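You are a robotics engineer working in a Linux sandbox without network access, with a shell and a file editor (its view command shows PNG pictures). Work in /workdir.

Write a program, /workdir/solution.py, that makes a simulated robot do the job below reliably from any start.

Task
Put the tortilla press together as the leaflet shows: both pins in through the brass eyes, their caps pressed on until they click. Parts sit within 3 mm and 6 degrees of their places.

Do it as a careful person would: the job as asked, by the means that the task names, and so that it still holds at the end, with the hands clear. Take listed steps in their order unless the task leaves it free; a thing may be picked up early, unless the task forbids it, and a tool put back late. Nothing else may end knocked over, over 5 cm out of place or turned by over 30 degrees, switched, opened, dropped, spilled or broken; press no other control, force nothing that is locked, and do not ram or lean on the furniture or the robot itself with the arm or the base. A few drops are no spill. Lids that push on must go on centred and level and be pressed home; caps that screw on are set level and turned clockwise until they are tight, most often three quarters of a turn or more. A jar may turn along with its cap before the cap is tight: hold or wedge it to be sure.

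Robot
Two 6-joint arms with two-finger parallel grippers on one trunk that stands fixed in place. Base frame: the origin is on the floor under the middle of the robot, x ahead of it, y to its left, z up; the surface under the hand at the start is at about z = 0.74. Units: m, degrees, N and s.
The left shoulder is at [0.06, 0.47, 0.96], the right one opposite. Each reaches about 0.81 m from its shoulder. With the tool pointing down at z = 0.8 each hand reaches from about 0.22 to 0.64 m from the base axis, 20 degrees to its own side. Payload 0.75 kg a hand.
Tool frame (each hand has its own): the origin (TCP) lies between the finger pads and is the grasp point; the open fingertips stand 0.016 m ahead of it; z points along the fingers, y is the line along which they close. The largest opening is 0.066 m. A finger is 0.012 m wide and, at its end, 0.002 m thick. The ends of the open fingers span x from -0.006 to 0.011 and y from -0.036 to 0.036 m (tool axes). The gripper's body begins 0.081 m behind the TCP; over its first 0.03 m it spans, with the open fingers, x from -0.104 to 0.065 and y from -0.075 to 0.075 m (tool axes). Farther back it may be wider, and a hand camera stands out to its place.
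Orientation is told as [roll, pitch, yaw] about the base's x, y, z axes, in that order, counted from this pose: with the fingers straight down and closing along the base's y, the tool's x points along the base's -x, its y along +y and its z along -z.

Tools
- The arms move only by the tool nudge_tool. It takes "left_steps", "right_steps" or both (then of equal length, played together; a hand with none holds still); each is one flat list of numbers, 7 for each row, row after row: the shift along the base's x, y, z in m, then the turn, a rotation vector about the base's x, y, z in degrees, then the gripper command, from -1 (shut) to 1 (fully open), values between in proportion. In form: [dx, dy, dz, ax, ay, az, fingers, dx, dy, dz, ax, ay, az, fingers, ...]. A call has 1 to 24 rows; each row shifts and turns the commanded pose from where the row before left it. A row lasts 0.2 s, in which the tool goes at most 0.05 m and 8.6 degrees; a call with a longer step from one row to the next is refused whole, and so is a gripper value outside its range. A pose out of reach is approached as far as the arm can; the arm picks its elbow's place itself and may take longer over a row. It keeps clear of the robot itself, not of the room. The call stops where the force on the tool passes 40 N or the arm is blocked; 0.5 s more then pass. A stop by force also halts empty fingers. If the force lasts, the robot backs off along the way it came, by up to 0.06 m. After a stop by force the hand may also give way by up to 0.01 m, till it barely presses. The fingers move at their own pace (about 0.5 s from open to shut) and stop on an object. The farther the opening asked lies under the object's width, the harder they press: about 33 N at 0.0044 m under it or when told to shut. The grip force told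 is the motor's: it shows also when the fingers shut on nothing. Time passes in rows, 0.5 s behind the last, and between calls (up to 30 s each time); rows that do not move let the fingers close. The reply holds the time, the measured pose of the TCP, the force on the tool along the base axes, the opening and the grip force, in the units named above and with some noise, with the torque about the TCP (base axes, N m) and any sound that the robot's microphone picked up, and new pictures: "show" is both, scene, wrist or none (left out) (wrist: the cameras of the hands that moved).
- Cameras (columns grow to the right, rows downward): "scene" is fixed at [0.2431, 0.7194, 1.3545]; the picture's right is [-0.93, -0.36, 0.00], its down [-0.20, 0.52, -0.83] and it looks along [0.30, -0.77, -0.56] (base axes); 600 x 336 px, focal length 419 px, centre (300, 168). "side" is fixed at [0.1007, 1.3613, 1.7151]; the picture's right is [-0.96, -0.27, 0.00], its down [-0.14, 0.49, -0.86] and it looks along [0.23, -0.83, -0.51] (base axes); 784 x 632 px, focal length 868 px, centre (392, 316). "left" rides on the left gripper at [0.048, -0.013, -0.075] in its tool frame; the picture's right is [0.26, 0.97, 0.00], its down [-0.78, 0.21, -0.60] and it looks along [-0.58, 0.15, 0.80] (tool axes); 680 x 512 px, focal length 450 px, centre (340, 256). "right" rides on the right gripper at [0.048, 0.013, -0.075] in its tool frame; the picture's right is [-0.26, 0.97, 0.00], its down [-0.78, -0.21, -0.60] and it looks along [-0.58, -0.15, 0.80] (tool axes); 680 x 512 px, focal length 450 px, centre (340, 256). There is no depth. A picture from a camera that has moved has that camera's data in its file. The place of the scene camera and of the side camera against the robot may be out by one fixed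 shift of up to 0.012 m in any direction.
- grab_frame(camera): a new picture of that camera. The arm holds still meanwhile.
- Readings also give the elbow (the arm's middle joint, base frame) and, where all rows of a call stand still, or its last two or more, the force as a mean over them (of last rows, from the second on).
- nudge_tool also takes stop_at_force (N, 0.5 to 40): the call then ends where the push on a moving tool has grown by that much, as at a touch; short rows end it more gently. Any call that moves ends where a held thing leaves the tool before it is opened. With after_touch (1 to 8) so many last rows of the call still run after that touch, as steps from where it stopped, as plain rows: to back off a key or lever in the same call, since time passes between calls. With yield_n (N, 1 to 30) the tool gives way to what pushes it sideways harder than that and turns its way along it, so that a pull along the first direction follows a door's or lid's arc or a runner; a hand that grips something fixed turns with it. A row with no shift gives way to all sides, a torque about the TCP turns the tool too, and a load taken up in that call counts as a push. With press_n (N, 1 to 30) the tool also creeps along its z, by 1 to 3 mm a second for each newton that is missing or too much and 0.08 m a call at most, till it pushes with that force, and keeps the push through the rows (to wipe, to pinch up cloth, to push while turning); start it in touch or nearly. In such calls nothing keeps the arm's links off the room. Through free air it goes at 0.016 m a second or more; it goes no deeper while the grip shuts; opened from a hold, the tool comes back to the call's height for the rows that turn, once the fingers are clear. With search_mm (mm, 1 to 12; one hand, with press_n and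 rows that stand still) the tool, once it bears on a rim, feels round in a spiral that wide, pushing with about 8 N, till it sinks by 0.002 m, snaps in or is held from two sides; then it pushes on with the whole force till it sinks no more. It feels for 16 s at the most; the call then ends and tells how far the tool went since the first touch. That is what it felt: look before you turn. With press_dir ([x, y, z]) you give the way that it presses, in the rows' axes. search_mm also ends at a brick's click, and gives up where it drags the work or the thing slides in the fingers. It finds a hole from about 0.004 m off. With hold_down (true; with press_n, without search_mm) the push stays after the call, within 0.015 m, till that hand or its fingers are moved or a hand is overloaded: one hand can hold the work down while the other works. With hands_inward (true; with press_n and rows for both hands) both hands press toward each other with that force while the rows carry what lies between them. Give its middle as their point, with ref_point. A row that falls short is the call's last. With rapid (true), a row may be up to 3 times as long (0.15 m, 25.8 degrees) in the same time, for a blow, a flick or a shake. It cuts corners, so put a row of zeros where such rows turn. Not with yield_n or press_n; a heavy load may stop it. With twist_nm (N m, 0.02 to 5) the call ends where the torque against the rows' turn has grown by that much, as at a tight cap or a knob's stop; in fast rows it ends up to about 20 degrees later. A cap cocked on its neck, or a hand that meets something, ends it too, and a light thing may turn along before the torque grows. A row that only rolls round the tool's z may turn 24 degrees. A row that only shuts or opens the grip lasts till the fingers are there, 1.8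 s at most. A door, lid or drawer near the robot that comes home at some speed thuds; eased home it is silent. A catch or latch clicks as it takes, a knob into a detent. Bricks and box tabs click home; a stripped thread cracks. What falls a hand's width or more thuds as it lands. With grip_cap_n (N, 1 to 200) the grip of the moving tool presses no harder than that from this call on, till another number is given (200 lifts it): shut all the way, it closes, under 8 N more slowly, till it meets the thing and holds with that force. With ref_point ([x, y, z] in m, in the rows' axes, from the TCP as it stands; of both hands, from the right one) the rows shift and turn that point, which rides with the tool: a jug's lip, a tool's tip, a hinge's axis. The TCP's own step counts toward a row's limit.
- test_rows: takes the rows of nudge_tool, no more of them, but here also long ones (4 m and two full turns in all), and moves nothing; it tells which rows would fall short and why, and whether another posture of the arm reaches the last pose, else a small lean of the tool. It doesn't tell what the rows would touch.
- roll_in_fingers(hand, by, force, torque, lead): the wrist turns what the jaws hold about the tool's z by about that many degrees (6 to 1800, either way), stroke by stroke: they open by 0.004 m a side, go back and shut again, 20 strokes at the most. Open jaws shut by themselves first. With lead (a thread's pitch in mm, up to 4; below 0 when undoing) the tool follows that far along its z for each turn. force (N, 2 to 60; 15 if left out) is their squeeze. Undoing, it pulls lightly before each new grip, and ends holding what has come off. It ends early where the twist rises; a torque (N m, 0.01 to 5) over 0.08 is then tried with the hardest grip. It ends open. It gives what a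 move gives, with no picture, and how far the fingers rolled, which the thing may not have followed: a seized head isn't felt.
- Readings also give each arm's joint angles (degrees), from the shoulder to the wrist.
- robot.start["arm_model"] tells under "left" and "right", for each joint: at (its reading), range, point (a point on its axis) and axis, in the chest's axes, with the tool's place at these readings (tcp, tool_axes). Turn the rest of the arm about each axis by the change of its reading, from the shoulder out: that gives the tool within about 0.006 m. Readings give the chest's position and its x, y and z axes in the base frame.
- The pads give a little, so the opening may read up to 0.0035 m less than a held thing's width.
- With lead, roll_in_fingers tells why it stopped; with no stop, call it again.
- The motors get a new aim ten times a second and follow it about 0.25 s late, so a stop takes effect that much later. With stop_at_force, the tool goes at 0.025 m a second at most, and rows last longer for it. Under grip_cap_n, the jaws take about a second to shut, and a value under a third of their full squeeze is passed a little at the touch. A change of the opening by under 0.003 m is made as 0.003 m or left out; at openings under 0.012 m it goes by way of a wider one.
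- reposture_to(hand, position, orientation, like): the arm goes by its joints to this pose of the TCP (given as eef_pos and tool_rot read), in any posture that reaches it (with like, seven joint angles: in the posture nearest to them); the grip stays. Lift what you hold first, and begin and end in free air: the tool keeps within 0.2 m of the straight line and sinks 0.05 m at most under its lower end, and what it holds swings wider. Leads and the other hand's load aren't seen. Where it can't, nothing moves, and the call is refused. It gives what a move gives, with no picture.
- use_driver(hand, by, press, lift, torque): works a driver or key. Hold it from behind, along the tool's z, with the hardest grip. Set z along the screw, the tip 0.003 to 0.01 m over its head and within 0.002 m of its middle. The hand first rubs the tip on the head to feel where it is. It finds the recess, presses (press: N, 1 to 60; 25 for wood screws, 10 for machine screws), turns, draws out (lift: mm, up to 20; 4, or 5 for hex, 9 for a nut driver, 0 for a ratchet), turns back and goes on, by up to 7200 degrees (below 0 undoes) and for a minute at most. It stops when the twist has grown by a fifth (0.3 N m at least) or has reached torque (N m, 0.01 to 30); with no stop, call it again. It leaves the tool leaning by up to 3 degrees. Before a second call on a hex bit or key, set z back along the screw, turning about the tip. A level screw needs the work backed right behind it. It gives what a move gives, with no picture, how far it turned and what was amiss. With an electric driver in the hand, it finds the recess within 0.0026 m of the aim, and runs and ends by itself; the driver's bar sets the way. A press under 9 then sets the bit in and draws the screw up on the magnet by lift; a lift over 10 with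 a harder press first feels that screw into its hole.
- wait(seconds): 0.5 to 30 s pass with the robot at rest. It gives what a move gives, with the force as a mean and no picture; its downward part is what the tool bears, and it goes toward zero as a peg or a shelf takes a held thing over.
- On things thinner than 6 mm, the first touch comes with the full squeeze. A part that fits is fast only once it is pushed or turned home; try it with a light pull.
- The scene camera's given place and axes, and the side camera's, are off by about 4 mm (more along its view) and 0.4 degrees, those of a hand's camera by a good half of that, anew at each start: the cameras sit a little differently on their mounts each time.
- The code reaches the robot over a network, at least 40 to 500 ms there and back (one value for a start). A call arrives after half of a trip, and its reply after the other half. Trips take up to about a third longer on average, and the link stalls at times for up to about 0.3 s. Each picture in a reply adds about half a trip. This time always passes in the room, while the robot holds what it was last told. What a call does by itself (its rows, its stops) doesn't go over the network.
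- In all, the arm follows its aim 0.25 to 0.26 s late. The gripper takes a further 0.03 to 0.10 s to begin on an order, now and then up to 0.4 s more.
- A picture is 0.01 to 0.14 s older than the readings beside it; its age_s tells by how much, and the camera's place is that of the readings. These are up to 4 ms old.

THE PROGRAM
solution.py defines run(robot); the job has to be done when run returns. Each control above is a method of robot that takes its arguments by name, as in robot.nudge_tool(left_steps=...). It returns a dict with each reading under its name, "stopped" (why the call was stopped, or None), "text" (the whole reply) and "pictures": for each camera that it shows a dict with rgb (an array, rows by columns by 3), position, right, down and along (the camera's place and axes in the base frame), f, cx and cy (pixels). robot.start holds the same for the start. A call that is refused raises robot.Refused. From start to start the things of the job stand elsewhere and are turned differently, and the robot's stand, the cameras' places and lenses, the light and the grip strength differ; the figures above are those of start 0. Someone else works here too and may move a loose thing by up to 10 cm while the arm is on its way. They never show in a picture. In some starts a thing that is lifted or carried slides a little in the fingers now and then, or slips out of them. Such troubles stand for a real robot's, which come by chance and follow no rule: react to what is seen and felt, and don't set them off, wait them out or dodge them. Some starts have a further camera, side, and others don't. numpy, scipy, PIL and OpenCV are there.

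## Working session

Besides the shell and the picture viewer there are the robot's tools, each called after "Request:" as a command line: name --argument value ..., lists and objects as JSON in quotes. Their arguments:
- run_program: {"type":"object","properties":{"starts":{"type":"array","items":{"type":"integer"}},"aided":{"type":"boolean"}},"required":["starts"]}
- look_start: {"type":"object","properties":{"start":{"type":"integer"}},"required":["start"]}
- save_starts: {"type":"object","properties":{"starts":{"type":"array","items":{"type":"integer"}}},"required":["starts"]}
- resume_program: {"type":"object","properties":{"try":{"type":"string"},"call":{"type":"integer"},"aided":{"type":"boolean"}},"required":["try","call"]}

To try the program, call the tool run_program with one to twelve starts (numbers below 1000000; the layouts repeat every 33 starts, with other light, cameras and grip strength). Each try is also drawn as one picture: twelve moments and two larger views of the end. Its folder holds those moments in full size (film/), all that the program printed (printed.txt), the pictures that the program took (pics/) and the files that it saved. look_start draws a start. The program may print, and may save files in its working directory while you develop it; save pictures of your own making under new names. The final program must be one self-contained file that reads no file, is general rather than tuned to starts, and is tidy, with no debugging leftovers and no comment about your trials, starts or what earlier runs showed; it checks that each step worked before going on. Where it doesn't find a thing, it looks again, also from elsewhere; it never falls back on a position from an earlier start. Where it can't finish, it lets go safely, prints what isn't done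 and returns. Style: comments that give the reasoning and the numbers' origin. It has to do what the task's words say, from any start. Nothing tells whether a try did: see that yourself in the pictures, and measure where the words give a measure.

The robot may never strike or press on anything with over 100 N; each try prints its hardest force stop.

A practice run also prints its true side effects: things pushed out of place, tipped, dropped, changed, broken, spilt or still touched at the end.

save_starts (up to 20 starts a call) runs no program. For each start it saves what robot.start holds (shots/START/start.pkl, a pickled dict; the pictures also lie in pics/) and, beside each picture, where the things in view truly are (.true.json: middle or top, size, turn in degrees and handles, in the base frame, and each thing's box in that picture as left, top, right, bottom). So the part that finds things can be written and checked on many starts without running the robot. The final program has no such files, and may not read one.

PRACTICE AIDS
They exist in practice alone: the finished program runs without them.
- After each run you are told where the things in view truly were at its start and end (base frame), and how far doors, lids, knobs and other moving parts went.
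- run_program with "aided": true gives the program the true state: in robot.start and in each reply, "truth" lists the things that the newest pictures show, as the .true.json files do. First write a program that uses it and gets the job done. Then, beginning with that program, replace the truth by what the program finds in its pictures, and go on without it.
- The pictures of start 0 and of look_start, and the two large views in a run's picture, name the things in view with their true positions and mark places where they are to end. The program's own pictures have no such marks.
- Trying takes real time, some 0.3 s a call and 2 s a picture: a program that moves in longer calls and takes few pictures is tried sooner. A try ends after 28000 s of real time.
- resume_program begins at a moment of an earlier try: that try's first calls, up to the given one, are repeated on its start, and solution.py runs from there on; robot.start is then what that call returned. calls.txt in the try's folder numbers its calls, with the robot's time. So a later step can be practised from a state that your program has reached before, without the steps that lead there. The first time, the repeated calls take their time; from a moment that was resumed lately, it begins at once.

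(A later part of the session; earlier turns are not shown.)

Request:
run_program --starts '[15,17,18,20,22,24,26,27,29,30,31,32]'

```text
start 15: the program ran to its end; ended at 1049 s after 564 calls; force stops 0; side effects: none; picture: runs/018_start15/film.png
truly, at the start (base frame, m): press base middle [0.499, 0.025, 0.805], turned 21.0 degrees; top plate middle [0.518, 0.335, 0.772], turned -167.0 degrees; brass wear block middle [0.529, -0.241, 0.766], turned -30.0 degrees; walnut lever middle [0.306, -0.173, 0.765], turned 168.0 degrees; red-headed pivot pin middle [0.48, -0.198, 0.762], turned 172.0 degrees; red-headed pivot pin middle [0.405, -0.198, 0.762], turned 172.0 degrees; red pin cap middle [0.335, 0.335, 0.762], turned 175.0 degrees; red pin cap middle [0.335, 0.245, 0.762], turned 175.0 degrees; grey prep board middle [0.455, 0.065, 0.752], turned -90.0 degrees
truly, at the end (base frame, m): press base middle [0.42, 0.011, 0.805], turned -89.0 degrees; top plate middle [0.435, 0.01, 0.797], turned -89.0 degrees; brass wear block middle [0.471, 0.011, 0.819], turned -89.0 degrees; walnut lever middle [0.439, 0.01, 0.846], turned -90.0 degrees; red-headed pivot pin middle [0.523, 0.009, 0.804], turned -179.0 degrees; red-headed pivot pin middle [0.32, 0.005, 0.845], turned -7.0 degrees; red pin cap middle [0.319, 0.05, 0.845], turned 0.0 degrees; red pin cap middle [0.523, 0.054, 0.804], turned -179.0 degrees; red tape gun middle [0.524, 0.569, 0.769], turned 10.0 degrees
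truly, parts that move: brown carton right wall turns from 90 (shut) to 0 (open) degrees: 2 at the start, 2 to 2 on the way, 2 at the end; brown carton right bottom flap turns from 90 (shut) to 0 (open) degrees: -0 at the start, -0 to -0 on the way, -0 at the end; brown carton back top flap turns from 90 (shut) to 0 (open) degrees: 0 at the start, 0 to 0 on the way, 0 at the end; brown carton back wall turns from 90 (shut) to 0 (open) degrees: 178 at the start, 178 to 178 on the way, 178 at the end; brown carton back bottom flap turns from 90 (shut) to 0 (open) degrees: 0 at the start, 0 to 0 on the way, 0 at the end
Trouble: stopped in row 8 (right hand): the held thing left the tool; the commanded pose is now the measured one.
The press is assembled.

start 17: the program ran to its end; ended at 955 s after 477 calls; force stops 0; side effects: none; picture: runs/018_start17/film.png
truly, at the start (base frame, m): press base middle [0.53, 0.015, 0.805], turned -90.0 degrees; top plate middle [0.571, 0.249, 0.772], turned 142.0 degrees; brass wear block middle [0.604, -0.337, 0.754], turned -41.0 degrees; walnut lever middle [0.509, -0.135, 0.765], turned -90.0 degrees; red-headed pivot pin middle [0.53, -0.248, 0.762], turned 172.0 degrees; red-headed pivot pin middle [0.455, -0.248, 0.762], turned 172.0 degrees; red pin cap middle [0.385, 0.285, 0.762], turned 175.0 degrees; red pin cap middle [0.385, 0.195, 0.762], turned 175.0 degrees; grey prep board middle [0.505, 0.015, 0.752], turned -90.0 degrees
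truly, at the end (base frame, m): press base middle [0.416, 0.004, 0.804], turned -90.0 degrees; top plate middle [0.431, 0.002, 0.796], turned -90.0 degrees; brass wear block middle [0.466, 0.003, 0.818], turned 91.0 degrees; walnut lever middle [0.434, 0.003, 0.844], turned -91.0 degrees; red-headed pivot pin middle [0.519, -0.001, 0.805], turned 180.0 degrees; red-headed pivot pin middle [0.315, 0.0, 0.842], turned -179.0 degrees; red pin cap middle [0.316, 0.046, 0.842], turned -1.0 degrees; red pin cap middle [0.519, 0.045, 0.805], turned 180.0 degrees; brown carton right bottom flap middle [0.415, 0.69, 0.744], turned to -0.0 degrees (shut 90.0, open 0.0); red tape gun middle [0.574, 0.519, 0.769], turned 10.0 degrees
truly, parts that move: brown carton right bottom flap turns from 90 (shut) to 0 (open) degrees: -0 at the start, -0 to -0 on the way, -0 at the end; brown carton back bottom flap turns from 90 (shut) to 0 (open) degrees: 0 at the start, 0 to 0 on the way, 0 at the end; brown carton right top flap turns from 90 (shut) to 0 (open) degrees: -0 at the start, -0 to -0 on the way, -0 at the end; brown carton right wall turns from 90 (shut) to 0 (open) degrees: 2 at the start, 2 to 2 on the way, 2 at the end; brown carton back wall turns from 90 (shut) to 0 (open) degrees: 178 at the start, 178 to 178 on the way, 178 at the end
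Trouble: the block has moved.
The press is assembled.

start 18: the program ran to its end; ended at 1022 s after 511 calls; force stops 0; side effects: none; picture: runs/018_start18/film.png
truly, at the start (base frame, m): press base middle [0.417, 0.045, 0.805], turned -90.0 degrees; top plate middle [0.474, 0.317, 0.772], turned -17.0 degrees; brass wear block middle [0.493, -0.224, 0.766], turned 86.0 degrees; walnut lever middle [0.396, -0.105, 0.765], turned -90.0 degrees; red-headed pivot pin middle [0.417, -0.218, 0.762], turned 172.0 degrees; red-headed pivot pin middle [0.342, -0.218, 0.762], turned 172.0 degrees; red pin cap middle [0.271, 0.315, 0.762], turned 175.0 degrees; red pin cap middle [0.271, 0.225, 0.762], turned 175.0 degrees; grey prep board middle [0.392, 0.045, 0.752], turned -90.0 degrees; press leaflet middle [0.721, 0.027, 0.873], turned -85.0 degrees
truly, at the end (base frame, m): press base middle [0.427, 0.015, 0.805], turned -86.0 degrees; top plate middle [0.442, 0.016, 0.797], turned -85.0 degrees; brass wear block middle [0.478, 0.02, 0.819], turned -85.0 degrees; walnut lever middle [0.446, 0.016, 0.846], turned -86.0 degrees; red-headed pivot pin middle [0.53, 0.02, 0.804], turned -176.0 degrees; red-headed pivot pin middle [0.328, 0.004, 0.845], turned -174.0 degrees; red pin cap middle [0.324, 0.049, 0.846], turned 3.0 degrees; red pin cap middle [0.527, 0.065, 0.804], turned -176.0 degrees; red tape gun middle [0.474, 0.569, 0.769], turned 10.0 degrees
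truly, parts that move: brown carton right wall turns from 90 (shut) to 0 (open) degrees: 2 at the start, 2 to 2 on the way, 2 at the end; brown carton right bottom flap turns from 90 (shut) to 0 (open) degrees: -0 at the start, -0 to -0 on the way, -0 at the end; brown carton back bottom flap turns from 90 (shut) to 0 (open) degrees: 0 at the start, 0 to 0 on the way, 0 at the end
The press is assembled.

start 20: the program ran to its end; ended at 866 s after 490 calls; force stops 0; side effects: none; picture: runs/018_start20/film.png
truly, at the start (base frame, m): press base middle [0.52, 0.059, 0.805], turned -90.0 degrees; top plate middle [0.531, 0.318, 0.772], turned -85.0 degrees; brass wear block middle [0.568, -0.242, 0.766], turned -23.0 degrees; walnut lever middle [0.34, 0.068, 0.765], turned -8.0 degrees; red-headed pivot pin middle [0.521, -0.203, 0.762], turned 172.0 degrees; red-headed pivot pin middle [0.446, -0.203, 0.762], turned 172.0 degrees; red pin cap middle [0.374, 0.329, 0.762], turned 175.0 degrees; red pin cap middle [0.375, 0.239, 0.762], turned 175.0 degrees; grey prep board middle [0.495, 0.059, 0.752], turned -90.0 degrees
truly, at the end (base frame, m): press base middle [0.419, 0.001, 0.804], turned -91.0 degrees; top plate middle [0.434, -0.001, 0.796], turned -91.0 degrees; brass wear block middle [0.469, -0.002, 0.818], turned -91.0 degrees; walnut lever middle [0.436, 0.001, 0.844], turned -91.0 degrees; red-headed pivot pin middle [0.522, -0.005, 0.804], turned 179.0 degrees; red-headed pivot pin middle [0.318, -0.001, 0.842], turned -178.0 degrees; red pin cap middle [0.319, 0.044, 0.842], turned -2.0 degrees; red pin cap middle [0.523, 0.04, 0.805], turned 179.0 degrees
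truly, parts that move: brown carton right wall turns from 90 (shut) to 0 (open) degrees: 2 at the start, 2 to 2 on the way, 2 at the end; brown carton right top flap turns from 90 (shut) to 0 (open) degrees: -0 at the start, -0 to -0 on the way, -0 at the end; brown carton right bottom flap turns from 90 (shut) to 0 (open) degrees: -0 at the start, -0 to -0 on the way, -0 at the end; brown carton back bottom flap turns from 90 (shut) to 0 (open) degrees: 0 at the start, 0 to 0 on the way, 0 at the end; brown carton back wall turns from 90 (shut) to 0 (open) degrees: 178 at the start, 178 to 178 on the way, 178 at the end
The press is assembled.

start 22: the program ran to its end; ended at 920 s after 487 calls; force stops 0; side effects: none; picture: runs/018_start22/film.png
truly, at the start (base frame, m): press base middle [0.488, 0.02, 0.805], turned 0.0 degrees; top plate middle [0.545, 0.287, 0.772], turned 10.0 degrees; brass wear block middle [0.692, -0.271, 0.766], turned -125.0 degrees; walnut lever middle [0.415, -0.261, 0.765], turned 18.0 degrees; red-headed pivot pin middle [0.584, -0.251, 0.762], turned 174.0 degrees; red-headed pivot pin middle [0.509, -0.253, 0.762], turned 174.0 degrees; red pin cap middle [0.424, 0.278, 0.762], turned 176.0 degrees; red pin cap middle [0.427, 0.188, 0.762], turned 176.0 degrees; grey prep board middle [0.552, 0.011, 0.752], turned -88.0 degrees
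truly, at the end (base frame, m): press base middle [0.465, 0.016, 0.804], turned -89.0 degrees; top plate middle [0.479, 0.016, 0.796], turned -89.0 degrees; brass wear block middle [0.514, 0.017, 0.818], turned -87.0 degrees; walnut lever middle [0.482, 0.017, 0.844], turned -89.0 degrees; red-headed pivot pin middle [0.567, 0.014, 0.805], turned -179.0 degrees; red-headed pivot pin middle [0.364, 0.01, 0.842], turned -177.0 degrees; red pin cap middle [0.363, 0.055, 0.842], turned 0.0 degrees; red pin cap middle [0.566, 0.06, 0.805], turned -179.0 degrees
truly, parts that move: brown carton right wall turns from 90 (shut) to 0 (open) degrees: 2 at the start, 2 to 2 on the way, 2 at the end; brown carton right bottom flap turns from 90 (shut) to 0 (open) degrees: -0 at the start, -0 to -0 on the way, -0 at the end; brown carton back wall turns from 90 (shut) to 0 (open) degrees: 178 at the start, 178 to 178 on the way, 178 at the end; brown carton back bottom flap turns from 90 (shut) to 0 (open) degrees: 0 at the start, 0 to 0 on the way, 0 at the end
The press is assembled.

start 24: the program ran to its end; ended at 997 s after 516 calls; force stops 0; side effects: none; picture: runs/018_start24/film.png
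truly, at the start (base frame, m): press base middle [0.485, 0.019, 0.805], turned -92.0 degrees; top plate middle [0.476, 0.282, 0.772], turned 6.0 degrees; brass wear block middle [0.613, -0.275, 0.766], turned -166.0 degrees; walnut lever middle [0.458, -0.13, 0.765], turned -92.0 degrees; red-headed pivot pin middle [0.476, -0.244, 0.762], turned 170.0 degrees; red-headed pivot pin middle [0.401, -0.241, 0.762], turned 170.0 degrees; red pin cap middle [0.349, 0.294, 0.762], turned 173.0 degrees; red pin cap middle [0.346, 0.204, 0.762], turned 173.0 degrees; grey prep board middle [0.46, 0.02, 0.752], turned -92.0 degrees; press leaflet middle [0.762, 0.077, 0.873], turned -90.0 degrees
truly, at the end (base frame, m): press base middle [0.436, 0.01, 0.805], turned -90.0 degrees; top plate middle [0.451, 0.009, 0.797], turned -90.0 degrees; brass wear block middle [0.486, 0.009, 0.819], turned 90.0 degrees; walnut lever middle [0.454, 0.01, 0.846], turned -90.0 degrees; red-headed pivot pin middle [0.539, 0.005, 0.804], turned 180.0 degrees; red-headed pivot pin middle [0.336, 0.007, 0.845], turned -3.0 degrees; red pin cap middle [0.336, 0.052, 0.845], turned -1.0 degrees; red pin cap middle [0.539, 0.051, 0.804], turned 180.0 degrees; red tape gun middle [0.524, 0.569, 0.769], turned 10.0 degrees
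truly, parts that move: brown carton right bottom flap turns from 90 (shut) to 0 (open) degrees: -0 at the start, -0 to -0 on the way, -0 at the end; brown carton back bottom flap turns from 90 (shut) to 0 (open) degrees: 0 at the start, 0 to 0 on the way, 0 at the end
Trouble: stopped in row 9 (left hand): the held thing left the tool; the commanded pose is now the measured one.
The press is assembled.

start 26: the program ran to its end; ended at 981 s after 466 calls; force stops 0; side effects: none; picture: runs/018_start26/film.png
truly, at the start (base frame, m): press base middle [0.473, -0.036, 0.805], turned -89.0 degrees; top plate middle [0.516, 0.222, 0.772], turned 22.0 degrees; brass wear block middle [0.569, -0.342, 0.766], turned -58.0 degrees; walnut lever middle [0.417, -0.218, 0.765], turned -85.0 degrees; red-headed pivot pin middle [0.478, -0.299, 0.762], turned 173.0 degrees; red-headed pivot pin middle [0.403, -0.3, 0.762], turned 173.0 degrees; red pin cap middle [0.324, 0.231, 0.762], turned 176.0 degrees; red pin cap middle [0.325, 0.141, 0.762], turned 176.0 degrees; grey prep board middle [0.448, -0.037, 0.752], turned -89.0 degrees
truly, at the end (base frame, m): press base middle [0.415, -0.02, 0.805], turned -92.0 degrees; top plate middle [0.43, -0.021, 0.797], turned -91.0 degrees; brass wear block middle [0.466, -0.022, 0.819], turned -91.0 degrees; walnut lever middle [0.434, -0.021, 0.846], turned -92.0 degrees; red-headed pivot pin middle [0.518, -0.027, 0.804], turned 179.0 degrees; red-headed pivot pin middle [0.315, -0.021, 0.845], turned 179.0 degrees; red pin cap middle [0.316, 0.025, 0.845], turned -2.0 degrees; red pin cap middle [0.52, 0.018, 0.804], turned 178.0 degrees; red tape gun middle [0.524, 0.469, 0.769],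 turned 10.0 degrees
truly, parts that move: brown carton right wall turns from 90 (shut) to 0 (open) degrees: 2 at the start, 2 to 2 on the way, 2 at the end; brown carton back bottom flap turns from 90 (shut) to 0 (open) degrees: 0 at the start, 0 to 0 on the way, 0 at the end; brown carton back wall turns from 90 (shut) to 0 (open) degrees: 178 at the start, 178 to 178 on the way, 178 at the end; brown carton right bottom flap turns from 90 (shut) to 0 (open) degrees: -0 at the start, -0 to -0 on the way, -0 at the end
The press is assembled.

start 27: the program ran to its end; ended at 860 s after 474 calls; force stops 0; side effects: none; picture: runs/018_start27/film.png
truly, at the start (base frame, m): press base middle [0.49, -0.019, 0.805], turned -71.0 degrees; top plate middle [0.489, 0.272, 0.772], turned 164.0 degrees; brass wear block middle [0.62, -0.185, 0.766], turned -23.0 degrees; walnut lever middle [0.308, -0.025, 0.765], turned -4.0 degrees; red-headed pivot pin middle [0.483, -0.249, 0.762], turned 173.0 degrees; red-headed pivot pin middle [0.408, -0.25, 0.762], turned 173.0 degrees; red pin cap middle [0.327, 0.281, 0.762], turned 176.0 degrees; red pin cap middle [0.329, 0.191, 0.762], turned 176.0 degrees; grey prep board middle [0.453, 0.013, 0.752], turned -89.0 degrees
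truly, at the end (base frame, m): press base middle [0.425, 0.002, 0.805], turned -90.0 degrees; top plate middle [0.44, 0.002, 0.797], turned -89.0 degrees; brass wear block middle [0.476, 0.003, 0.819], turned -89.0 degrees; walnut lever middle [0.444, 0.003, 0.846], turned -89.0 degrees; red-headed pivot pin middle [0.528, -0.001, 0.804], turned -179.0 degrees; red-headed pivot pin middle [0.325, -0.003, 0.845], turned -10.0 degrees; red pin cap middle [0.325, 0.043, 0.845], turned 1.0 degrees; red pin cap middle [0.528, 0.044, 0.804], turned -179.0 degrees; red tape gun middle [0.524, 0.519, 0.769], turned 10.0 degrees; brown carton right bottom flap middle [0.365, 0.69, 0.744], turned to -0.0 degrees (shut 90.0, open 0.0); brown carton back bottom flap middle [0.361, 0.725, 0.751], turned to 0.0 degrees (shut 90.0, open 0.0); brown carton right wall middle [0.45, 0.69, 0.744], turned to 2.0 degrees (shut 90.0, open 0.0)
truly, parts that move: brown carton back bottom flap turns from 90 (shut) to 0 (open) degrees: 0 at the start, 0 to 0 on the way, 0 at the end; brown carton right bottom flap turns from 90 (shut) to 0 (open) degrees: -0 at the start, -0 to -0 on the way, -0 at the end; brown carton right wall turns from 90 (shut) to 0 (open) degrees: 2 at the start, 2 to 2 on the way, 2 at the end; brown carton back top flap turns from 90 (shut) to 0 (open) degrees: 0 at the start, 0 to 0 on the way, 0 at the end; brown carton back wall turns from 90 (shut) to 0 (open) degrees: 178 at the start, 178 to 178 on the way, 178 at the end
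The press is assembled.

start 29: the program ran to its end; ended at 866 s after 475 calls; force stops 0; side effects: none; picture: runs/018_start29/film.png
truly, at the start (base frame, m): press base middle [0.483, -0.045, 0.805], turned -88.0 degrees; top plate middle [0.535, 0.209, 0.772], turned 89.0 degrees; brass wear block middle [0.547, -0.241, 0.766], turned 67.0 degrees; walnut lever middle [0.468, -0.196, 0.765], turned -88.0 degrees; red-headed pivot pin middle [0.495, -0.307, 0.762], turned 174.0 degrees; red-headed pivot pin middle [0.42, -0.311, 0.762], turned 174.0 degrees; red pin cap middle [0.327, 0.219, 0.762], turned 177.0 degrees; red pin cap middle [0.331, 0.129, 0.762], turned 177.0 degrees; grey prep board middle [0.458, -0.046, 0.752], turned -88.0 degrees
truly, at the end (base frame, m): press base middle [0.417, -0.016, 0.805], turned -92.0 degrees; top plate middle [0.432, -0.017, 0.797], turned -92.0 degrees; brass wear block middle [0.467, -0.017, 0.819], turned 89.0 degrees; walnut lever middle [0.435, -0.015, 0.846], turned -91.0 degrees; red-headed pivot pin middle [0.52, -0.023, 0.804], turned 179.0 degrees; red-headed pivot pin middle [0.317, -0.016, 0.845], turned 179.0 degrees; red pin cap middle [0.318, 0.029, 0.845], turned -2.0 degrees; red pin cap middle [0.521, 0.023, 0.804], turned 179.0 degrees; red tape gun middle [0.524, 0.469, 0.769], turned 10.0 degrees
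truly, parts that move: brown carton back bottom flap turns from 90 (shut) to 0 (open) degrees: 0 at the start, 0 to 0 on the way, 0 at the end; brown carton back wall turns from 90 (shut) to 0 (open) degrees: 178 at the start, 178 to 178 on the way, 178 at the end; brown carton right bottom flap turns from 90 (shut) to 0 (open) degrees: -0 at the start, -0 to -0 on the way, -0 at the end
The press is assembled.

start 30: the program ran to its end; ended at 1004 s after 538 calls; force stops 0; side effects: none; picture: runs/018_start30/film.png
truly, at the start (base frame, m): press base middle [0.435, -0.048, 0.805], turned -90.0 degrees; top plate middle [0.459, 0.18, 0.772], turned 15.0 degrees; brass wear block middle [0.523, -0.369, 0.766], turned -74.0 degrees; walnut lever middle [0.302, -0.324, 0.765], turned -169.0 degrees; red-headed pivot pin middle [0.436, -0.311, 0.762], turned 172.0 degrees; red-headed pivot pin middle [0.361, -0.311, 0.762], turned 172.0 degrees; red pin cap middle [0.289, 0.221, 0.762], turned 175.0 degrees; red pin cap middle [0.29, 0.131, 0.762], turned 175.0 degrees; grey prep board middle [0.41, -0.048, 0.752], turned -90.0 degrees
truly, at the end (base frame, m): press base middle [0.41, -0.009, 0.805], turned -94.0 degrees; top plate middle [0.425, -0.01, 0.797], turned -93.0 degrees; brass wear block middle [0.461, -0.012, 0.819], turned 88.0 degrees; walnut lever middle [0.429, -0.01, 0.846], turned -94.0 degrees; red-headed pivot pin middle [0.513, -0.019, 0.804], turned -4.0 degrees; red-headed pivot pin middle [0.31, -0.006, 0.845], turned -5.0 degrees; red pin cap middle [0.313, 0.039, 0.846], turned 177.0 degrees; red pin cap middle [0.516, 0.026, 0.804], turned 176.0 degrees; red tape gun middle [0.474, 0.469, 0.769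], turned 10.0 degrees; brown carton right bottom flap middle [0.315, 0.64, 0.744], turned to -0.0 degrees (shut 90.0, open 0.0); brown carton right wall middle [0.4, 0.64, 0.744], turned to 2.0 degrees (shut 90.0, open 0.0); brown carton back bottom flap middle [0.311, 0.675, 0.751], turned to 0.0 degrees (shut 90.0, open 0.0); brown carton back wall middle [0.4, 0.675, 0.751], turned to 178.0 degrees (shut 90.0, open 0.0)
truly, parts that move: brown carton right bottom flap turns from 90 (shut) to 0 (open) degrees: -0 at the start, -0 to -0 on the way, -0 at the end; brown carton right wall turns from 90 (shut) to 0 (open) degrees: 2 at the start, 2 to 2 on the way, 2 at the end; brown carton back bottom flap turns from 90 (shut) to 0 (open) degrees: 0 at the start, 0 to 0 on the way, 0 at the end; brown carton back wall turns from 90 (shut) to 0 (open) degrees: 178 at the start, 178 to 178 on the way, 178 at the end
Trouble: the plate lies badly in the fingers.
The press is assembled.

start 31: the program ran to its end; ended at 1082 s after 584 calls; force stops 0; side effects: none; picture: runs/018_start31/film.png
truly, at the start (base frame, m): press base middle [0.534, 0.026, 0.805], turned -89.0 degrees; top plate middle [0.569, 0.27, 0.772], turned -178.0 degrees; brass wear block middle [0.675, -0.19, 0.766], turned 55.0 degrees; walnut lever middle [0.354, -0.2, 0.765], turned -175.0 degrees; red-headed pivot pin middle [0.537, -0.237, 0.762], turned 173.0 degrees; red-headed pivot pin middle [0.462, -0.238, 0.762], turned 173.0 degrees; red pin cap middle [0.385, 0.294, 0.762], turned 175.0 degrees; red pin cap middle [0.386, 0.204, 0.762], turned 175.0 degrees; grey prep board middle [0.509, 0.025, 0.752], turned -89.0 degrees
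truly, at the end (base frame, m): press base middle [0.428, 0.001, 0.804], turned -91.0 degrees; top plate middle [0.443, 0.001, 0.796], turned -91.0 degrees; brass wear block middle [0.477, 0.001, 0.818], turned -91.0 degrees; walnut lever middle [0.446, 0.0, 0.844], turned -91.0 degrees; red-headed pivot pin middle [0.531, -0.005, 0.805], turned 180.0 degrees; red-headed pivot pin middle [0.327, -0.001, 0.842], turned -180.0 degrees; red pin cap middle [0.328, 0.044, 0.842], turned -167.0 degrees; red pin cap middle [0.532, 0.041, 0.805], turned 180.0 degrees
truly, parts that move: brown carton right bottom flap turns from 90 (shut) to 0 (open) degrees: -0 at the start, -0 to -0 on the way, -0 at the end; brown carton right wall turns from 90 (shut) to 0 (open) degrees: 2 at the start, 2 to 2 on the way, 2 at the end; brown carton back bottom flap turns from 90 (shut) to 0 (open) degrees: 0 at the start, 0 to 0 on the way, 0 at the end
Trouble: the block has moved.
The press is assembled.

start 32: the program ran to its end; ended at 1005 s after 531 calls; force stops 0; side effects: none; picture: runs/018_start32/film.png
truly, at the start (base frame, m): press base middle [0.531, -0.019, 0.805], turned -94.0 degrees; top plate middle [0.585, 0.192, 0.772], turned -98.0 degrees; brass wear block middle [0.666, -0.322, 0.766], turned -125.0 degrees; walnut lever middle [0.354, -0.245, 0.765], turned 9.0 degrees; red-headed pivot pin middle [0.529, -0.298, 0.762], turned 172.0 degrees; red-headed pivot pin middle [0.454, -0.297, 0.762], turned 172.0 degrees; red pin cap middle [0.386, 0.236, 0.762], turned 174.0 degrees; red pin cap middle [0.386, 0.146, 0.762], turned 174.0 degrees; grey prep board middle [0.505, -0.035, 0.752], turned -90.0 degrees
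truly, at the end (base frame, m): press base middle [0.41, 0.012, 0.804], turned -92.0 degrees; top plate middle [0.425, 0.01, 0.796], turned -91.0 degrees; brass wear block middle [0.46, 0.009, 0.818], turned -91.0 degrees; walnut lever middle [0.428, 0.011, 0.844], turned -92.0 degrees; red-headed pivot pin middle [0.513, 0.005, 0.805], turned 179.0 degrees; red-headed pivot pin middle [0.309, 0.011, 0.842], turned 180.0 degrees; red pin cap middle [0.311, 0.056, 0.842], turned -2.0 degrees; red pin cap middle [0.514, 0.05, 0.805], turned 179.0 degrees; red tape gun middle [0.574, 0.469, 0.769], turned 10.0 degrees
truly, parts that move: brown carton back bottom flap turns from 90 (shut) to 0 (open) degrees: 0 at the start, 0 to 0 on the way, 0 at the end; brown carton right bottom flap turns from 90 (shut) to 0 (open) degrees: -0 at the start, -0 to -0 on the way, -0 at the end; brown carton back wall turns from 90 (shut) to 0 (open) degrees: 178 at the start, 178 to 178 on the way, 178 at the end
Trouble: the lever is not home.
The press is assembled.
```

```bash
cd /workdir; for s in 15 24 30 32; do echo "== $s"; W=190 dev/why 018_start$s 5 2; done; cat > dev/slips <<'E'
#!/usr/bin/env python3
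import sys,re,glob
for f in sorted(glob.glob(f'/workdir/runs/{sys.argv[1]}*/trace.txt')):
    last=None;o=[];cnt={}
    for l in open(f):
        w=l.split()
        if len(w)>1 and w[1] in('straighten','squeeze','put_down','drag','enter','review'): cnt[w[1]]=cnt.get(w[1],0)+1
        if len(w)>5 and w[1]=='creep' and w[-2:]==['10.0','2.4']: cnt['tries']=cnt.get('tries',0)+1
        m=re.findall(r'slip \[([^\]]*)\]',l)
        if not m: continue
        v=[float(x) for x in m[0].split()]
        if (last is None or max(abs(a-b) for a,b in zip(v,last))>4) and max(map(abs,v))>6: o.append('%s %s %s'%(w[0],re.findall(r'(\w\w\w):[lr]',l)[-1],[round(x) for x in v]))
        last=v
    print(f.split('/')[-2][9:],' '.join('%s%d'%(k[:4],v) for k,v in cnt.items()),'|',*o)
E
chmod +x dev/slips; dev/slips 018
```

```text
== 15
 295 pick
 298 seen [298] blo:r88/68 
 301 seen [301] blo:r83/86 
 304 TEXT nudge_tool ['stopped in row 8 (right hand): the held thing left the tool; the commanded pose is now the measured one']
 304 recommand right
 305 TROUBLE stopped in row 8 (right hand): the held thing left the tool; the commanded pose is now the measured one
== 24
 50 seen [50] pla:l77/252 
 56 seen [56] pla:l77/239 slip [2 -0.1 -1.9 0.7 -0.1 -0.2]
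 56 present left top plate
 57 TEXT nudge_tool ['heard: thud', 'stopped in row 9 (left hand): the held thing left the tool; the commanded pose is now the measured one']
 57 recommand left
 58 TROUBLE stopped in row 9 (left hand): the held thing left the tool; the commanded pose is now the measured one
== 30
 86 pick
 88 seen [88] bas:l87/28 pla:l87/272 
 91 seen [91] pla:l65/229 
 95 seen [95] pla:l83/254 slip [-11.9 -0.2 3.6 -1 -0.4 0.4]
 95 present left top plate
 95 TROUBLE the plate lies badly in the fingers
== 32
 335 let_go right base
 338 confirm lever lever
 340 seen [339, 340] bas:r77/157,l81/256 pla:r84/147,l85/125 lev:r77/114,l85/104 | lever [-1.6 -6.3 3.4] 2.3
 340 inspect lever
 342 seen [342] bas:l78/192 pla:l68/109 boa:l84/109 lev:l81/144 | lever [-1.7 -6.3 2.6] 1.7
 342 TROUBLE the lever is not home
15 put_1 drag2 ente7 trie8 sque2 revi1 |
17 drag1 ente7 trie7 sque2 revi1 |
18 put_1 drag1 ente7 trie8 sque2 revi1 |
20 put_1 drag1 ente7 trie8 sque2 revi1 |
22 drag2 ente7 trie7 sque2 revi1 |
24 drag1 ente7 trie8 sque2 revi1 |
26 drag1 ente7 trie7 sque2 revi1 |
27 put_1 drag1 ente7 trie7 sque2 revi1 |
29 drag1 put_1 ente7 trie7 sque2 revi1 | 262 blo [-2, 0, 2, 1, 7, 1]
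30 put_2 drag1 ente7 trie8 sque2 revi1 | 95 pla [-12, 0, 4, -1, 0, 0]
31 put_2 drag1 ente7 trie8 sque2 revi1 |
32 put_1 drag1 ente8 trie8 sque2 revi1 | 373 lev [6, 0, 2, 0, 0, 0]
```

```bash
cd /workdir && W=230 dev/tr 018_start32 290 410 | sed 's/| top plate [^|]*//; s/| hinge cap[^|]*//g;s/| wear[^|]*//g' | grep -E "lev|creep|let_go" | cut -c1-170; dev/mo 018_32 3 0.75 339 340 342
```

```text
 292 seen [292] lev:r90/207 
 296 seen [296] lev:r89/192 slip [0.4 -0.1 -0.9 -0.1 1.3 -0.1]
 296 present right lever
 300 enter right lever [0 -100 93.]
 302 seen [301, 302] bas:r86/32,l78/250 pla:r89/84,l80/119 lev:r87/171,l81/96 | lever [1.6 -4.6 40.1] 1.5 slip [0 -0.3 -1 0.8 1.1 0.2]
 311 seen [310, 311] bas:r87/37,l80/246 pla:r81/112,l79/117 lev:r91/185,l76/83 | lever [-0.5 1.5 29.] 0.6 slip [-0 -0.3 -1.2 1.2 1.2 0.4]
 314 creep right [423 5 878.] 10.0 2.4
 319 seen [318, 319] bas:r93/30,l81/234 pla:r86/86,l82/87 lev:r91/183,l70/50 | lever [-0.4 2.5 18.2] 0.7 slip [1.2 -0.4 -0.7 1.4 0.8 0.7]
 319 creep right [424 5 866.] 30.0 2.4
 330 seen [329, 330] bas:r91/16,l82/216 pla:r84/154,l82/81 lev:r93/138,l78/24 | lever [-1.2 3.9 1.6] 1.1 slip [1.1 -0.4 -0.6 1.6 -0.3 0.6]
 330 creep right [425 6 848.] 5.0 1.0
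 335 let_go right base
 338 confirm lever lever
 340 seen [339, 340] bas:r77/157,l81/256 pla:r84/147,l85/125 lev:r77/114,l85/104 | lever [-1.6 -6.3 3.4] 2.3
 340 inspect lever
 342 seen [342] bas:l78/192 pla:l68/109 boa:l84/109 lev:l81/144 | lever [-1.7 -6.3 2.6] 1.7
 342 TROUBLE the lever is not home
 347 seen [346, 347] bas:s82/89,s62/24 pla:s85/40,s83/21 boa:s86/144,s84/155 lev:s84/33,s78/37 lea:s62/146,s56/274 | lever [-1.7 -6.4 2.5] 1.6
 349 seen [349] bas:r72/115 pla:r72/29 boa:r78/164 lev:r52/20 lea:r38/148 pin:r81/39 | lever [-1.5 -6.4 2.4] 1.5 | hinge pin [0.6 0.4 0.8] 0.7
 354 seen [354] bas:l71/90 pla:l90/105 boa:l79/144 lev:l83/112 lea:l72/30 pin:l76/32 cap:l85/34 cap:l67/16 | lever [-1.5 -6.2 2.4] 1.4 | hinge pin [0.1 0.3 1.1] 1.2 
 356 fill lever
 356 inspect lever
 358 seen [358] bas:l80/207 pla:l81/137 boa:l82/104 lev:l79/137 | lever [-1.7 -6.1 2.4] 1.4
 358 fit_bar lever lever
 358 inspect lever
 360 seen [360] bas:l79/211 pla:l77/140 boa:l83/102 lev:l76/138 | lever [-1.7 -6.1 2.3] 1.4
 363 seen [363] bas:l86/159 pla:l87/82 lev:l76/149 | lever [-1.5 -6 2.2] 1.4
 365 seen [365] bas:l91/103 pla:l90/90 lev:l85/187 | lever [-1.3 -6.1 1.9] 1.4
 369 seen [369] bas:l84/69 pla:l92/91 lev:l87/146 | lever [-1.1 -6.7 41.1] 2.1 slip [-0.2 0.1 0.3 0.6 0.4 -0.3]
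 369 present left lever
 371 enter left lever [0 -100 93.]
 373 seen [372, 373] bas:l85/47,r69/249 pla:l90/90,r62/133 lev:l90/147,r82/89 | lever [-2.4 4.9 43.6] 0.8 slip [6.3 0.1 1.7 0.4 0.3 -0.2]
 382 seen [381, 382] bas:l80/31,r73/245 pla:l92/95,r62/130 lev:l88/152,r77/82 | lever [-0.3 2.1 28.5] 0.2 slip [6.4 0.1 1.7 0.5 0.2 -0.2]
 383 creep left [416 5 879.] 10.0 2.4
 389 seen [388, 389] bas:l87/28,r72/236 pla:l93/106,r57/108 lev:l87/155,r68/53 | lever [-0.3 1.2 20.4] 0.7 slip [6.3 0 1.2 0.6 -0.3 -0.2]
 389 creep left [416 5 869.] 30.0 2.4
 404 seen [403, 404] bas:l89/24,r78/219 pla:l92/127,r59/82 lev:l88/117,r74/32 | lever [0.6 3.3 2.1] 1.1 slip [7.7 0.2 2.3 0.3 -0.9 -0.3]
 404 creep left [417 5 850.] 5.0 1.0
 408 let_go left base
```

View /workdir/tmp/m1.png

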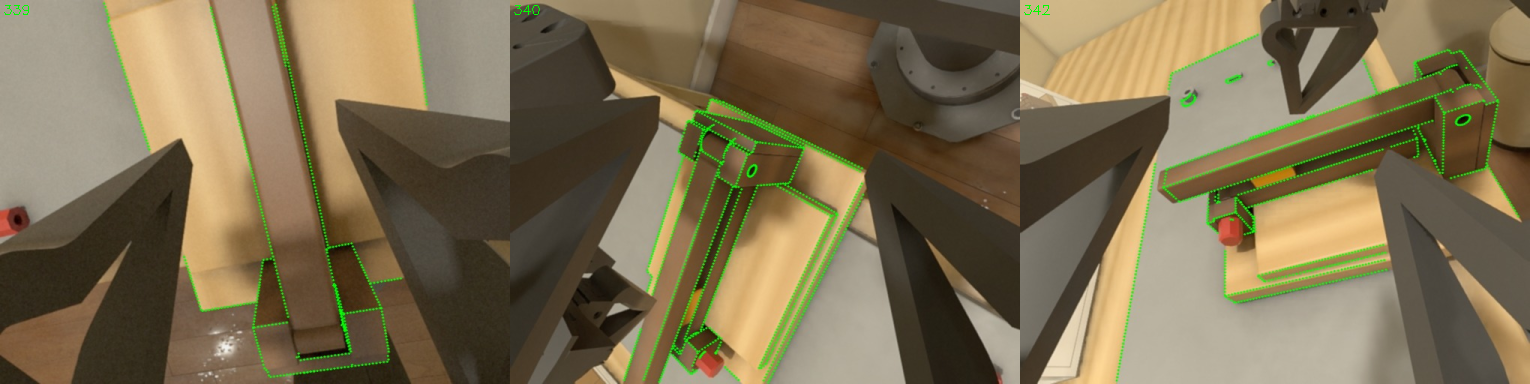

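```bash
cd /workdir && W=150 dev/tr 018_start32 326 338 all | grep -v seen; for s in 15 17 18 20 22 24 26 27 29 30 31 32; do grep -E "seen" runs/018_start$s/trace.txt | tail -1 | sed 's/  */ /g; s/^[^|]*|//' | cut -c1-240; done
```

```text
 326 r [425.2 5.6 848.7] err [1.6 0.7 2.1 0.2 -0.2 -0.] F [-0.3 -0.7 2.6] w23.2 push 0.0
 327 r [425.4 6 848.5] err [1.8 1.1 2.3 0.2 -0.6 0.1] F [-0.2 0.3 7.5] w23.2 push 1.0
 328 r [425.3 6 848.5] err [1.7 1.1 2.5 0.2 -0.6 0.1] F [1.8 3.2 7.8] w23.2 push 2.4
 330 creep right [425 6 848.] 5.0 1.0
 331 r [424.9 5.7 848.6] err [2.2 -0.2 0.2 0.1 0 -0.2] F [2.7 4 -1.6] w23.2 push 0.0
 332 r [424.1 5.7 848.7] err [1.7 -0.2 0.4 0.1 0 -0.2] F [2.7 2.3 -1.6] w23.2 push 1.0
 333 r [422.9 5.9 848.6] err [1.3 -0 0.3 0.1 0 -0.1] F [2.9 3.7 -0.6] w23.2 push 1.0
 334 r [421.7 6.1 848.6] err [1.3 0.2 0.3 0.1 0 -0.1] F [3.6 3.7 -0.5] w23.2 push 1.0
 335 r [421.7 5.4 848.9] err [2.5 -0.5 0.6 0.4 -0.2 -0.2] F [5 5.2 -1.2] w23.2 push 1.0
 335 let_go right base
 337 width 47.3 F [-0.1 -0.1 -0.5] grip 0.1
 338 r [405.4 6.5 909.] err [0.8 0.3 2.5 0.2 -0.3 0.1] F [-0.1 -0.2 -1.4] w47.3 
 338 confirm lever lever
 top plate [ 1.2 -0.6 -0.8] 0.1 | lever [-0.3 0.5 0.4] 3.2 | wear block [-0.9 0.7 1. ] 0.9 | lever pin [ 0.4 0.1 -0.3] 0.2 | lever cap [-1. 0.6 0.4] 0.9 | hinge cap [-0.4 -0.4 -0.2] 0.2
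 top plate [ 0.7 -0.3 -0.1] 0.7 | lever pin [-0.2 -0.2 0.8] 0.3
 top plate [-0.5 -0.3 -0. ] 0.4 | lever [0.4 0.5 0.3] 0.3 | lever cap [-2. 1. 0.5] 0.4 | hinge cap [-1.2 -0.9 -0.3] 0.5
 top plate [ 0.7 -0.7 -0.2] 0.1 | lever [-0.6 0.4 0.1] 1.5 | wear block [-0.3 0.3 0.5] 1.7 | hinge cap [-0.2 -0.8 0.2] 0.2
 top plate [ 0.3 -1.2 -0.1] 0.5 | lever [-0.6 0.1 0.4] 0.8 | wear block [-0.2 -0.3 0.2] 1.4 | lever cap [-1. 0.4 0.3] 0.4 | hinge cap [-0.3 -1.3 -0.2] 0.7
 top plate [ 0.8 -0.5 -0.2] 0.1 | lever [-0.3 -2.4 0.6] 0.6 | wear block [0.2 0.4 0.5] 1.0 | lever cap [-1. 0.6 0.6] 0.7 | hinge cap [-1. -0.8 0.5] 0.7
 top plate [-0.4 -0.3 -0.3] 0.5 | lever [ 0.5 -0.1 0.5] 0.4 | hinge cap [-0.8 -1. 0.3] 0.9
 top plate [-0.6 -0.4 -0.6] 0.3 | lever cap [-1.9 0. 1. ] 0.8
 top plate [ 0.4 -0.3 -0.3] 0.1 | lever [-0.5 0. 0.3] 0.4 | hinge cap [-1.4 -1.5 1.5] 0.5
 top plate [ 0.5 -0.4 -0.4] 0.2 | hinge cap [-1.7 -0.7 1.6] 1.0
 top plate [-0.6 -0.7 -0.1] 0.3 | lever pin [-0.2 0.3 0.5] 0.3
 top plate [ 0.7 -0.5 -0.4] 0.4 | hinge pin [-0. 0.1 0.7] 0.7
```

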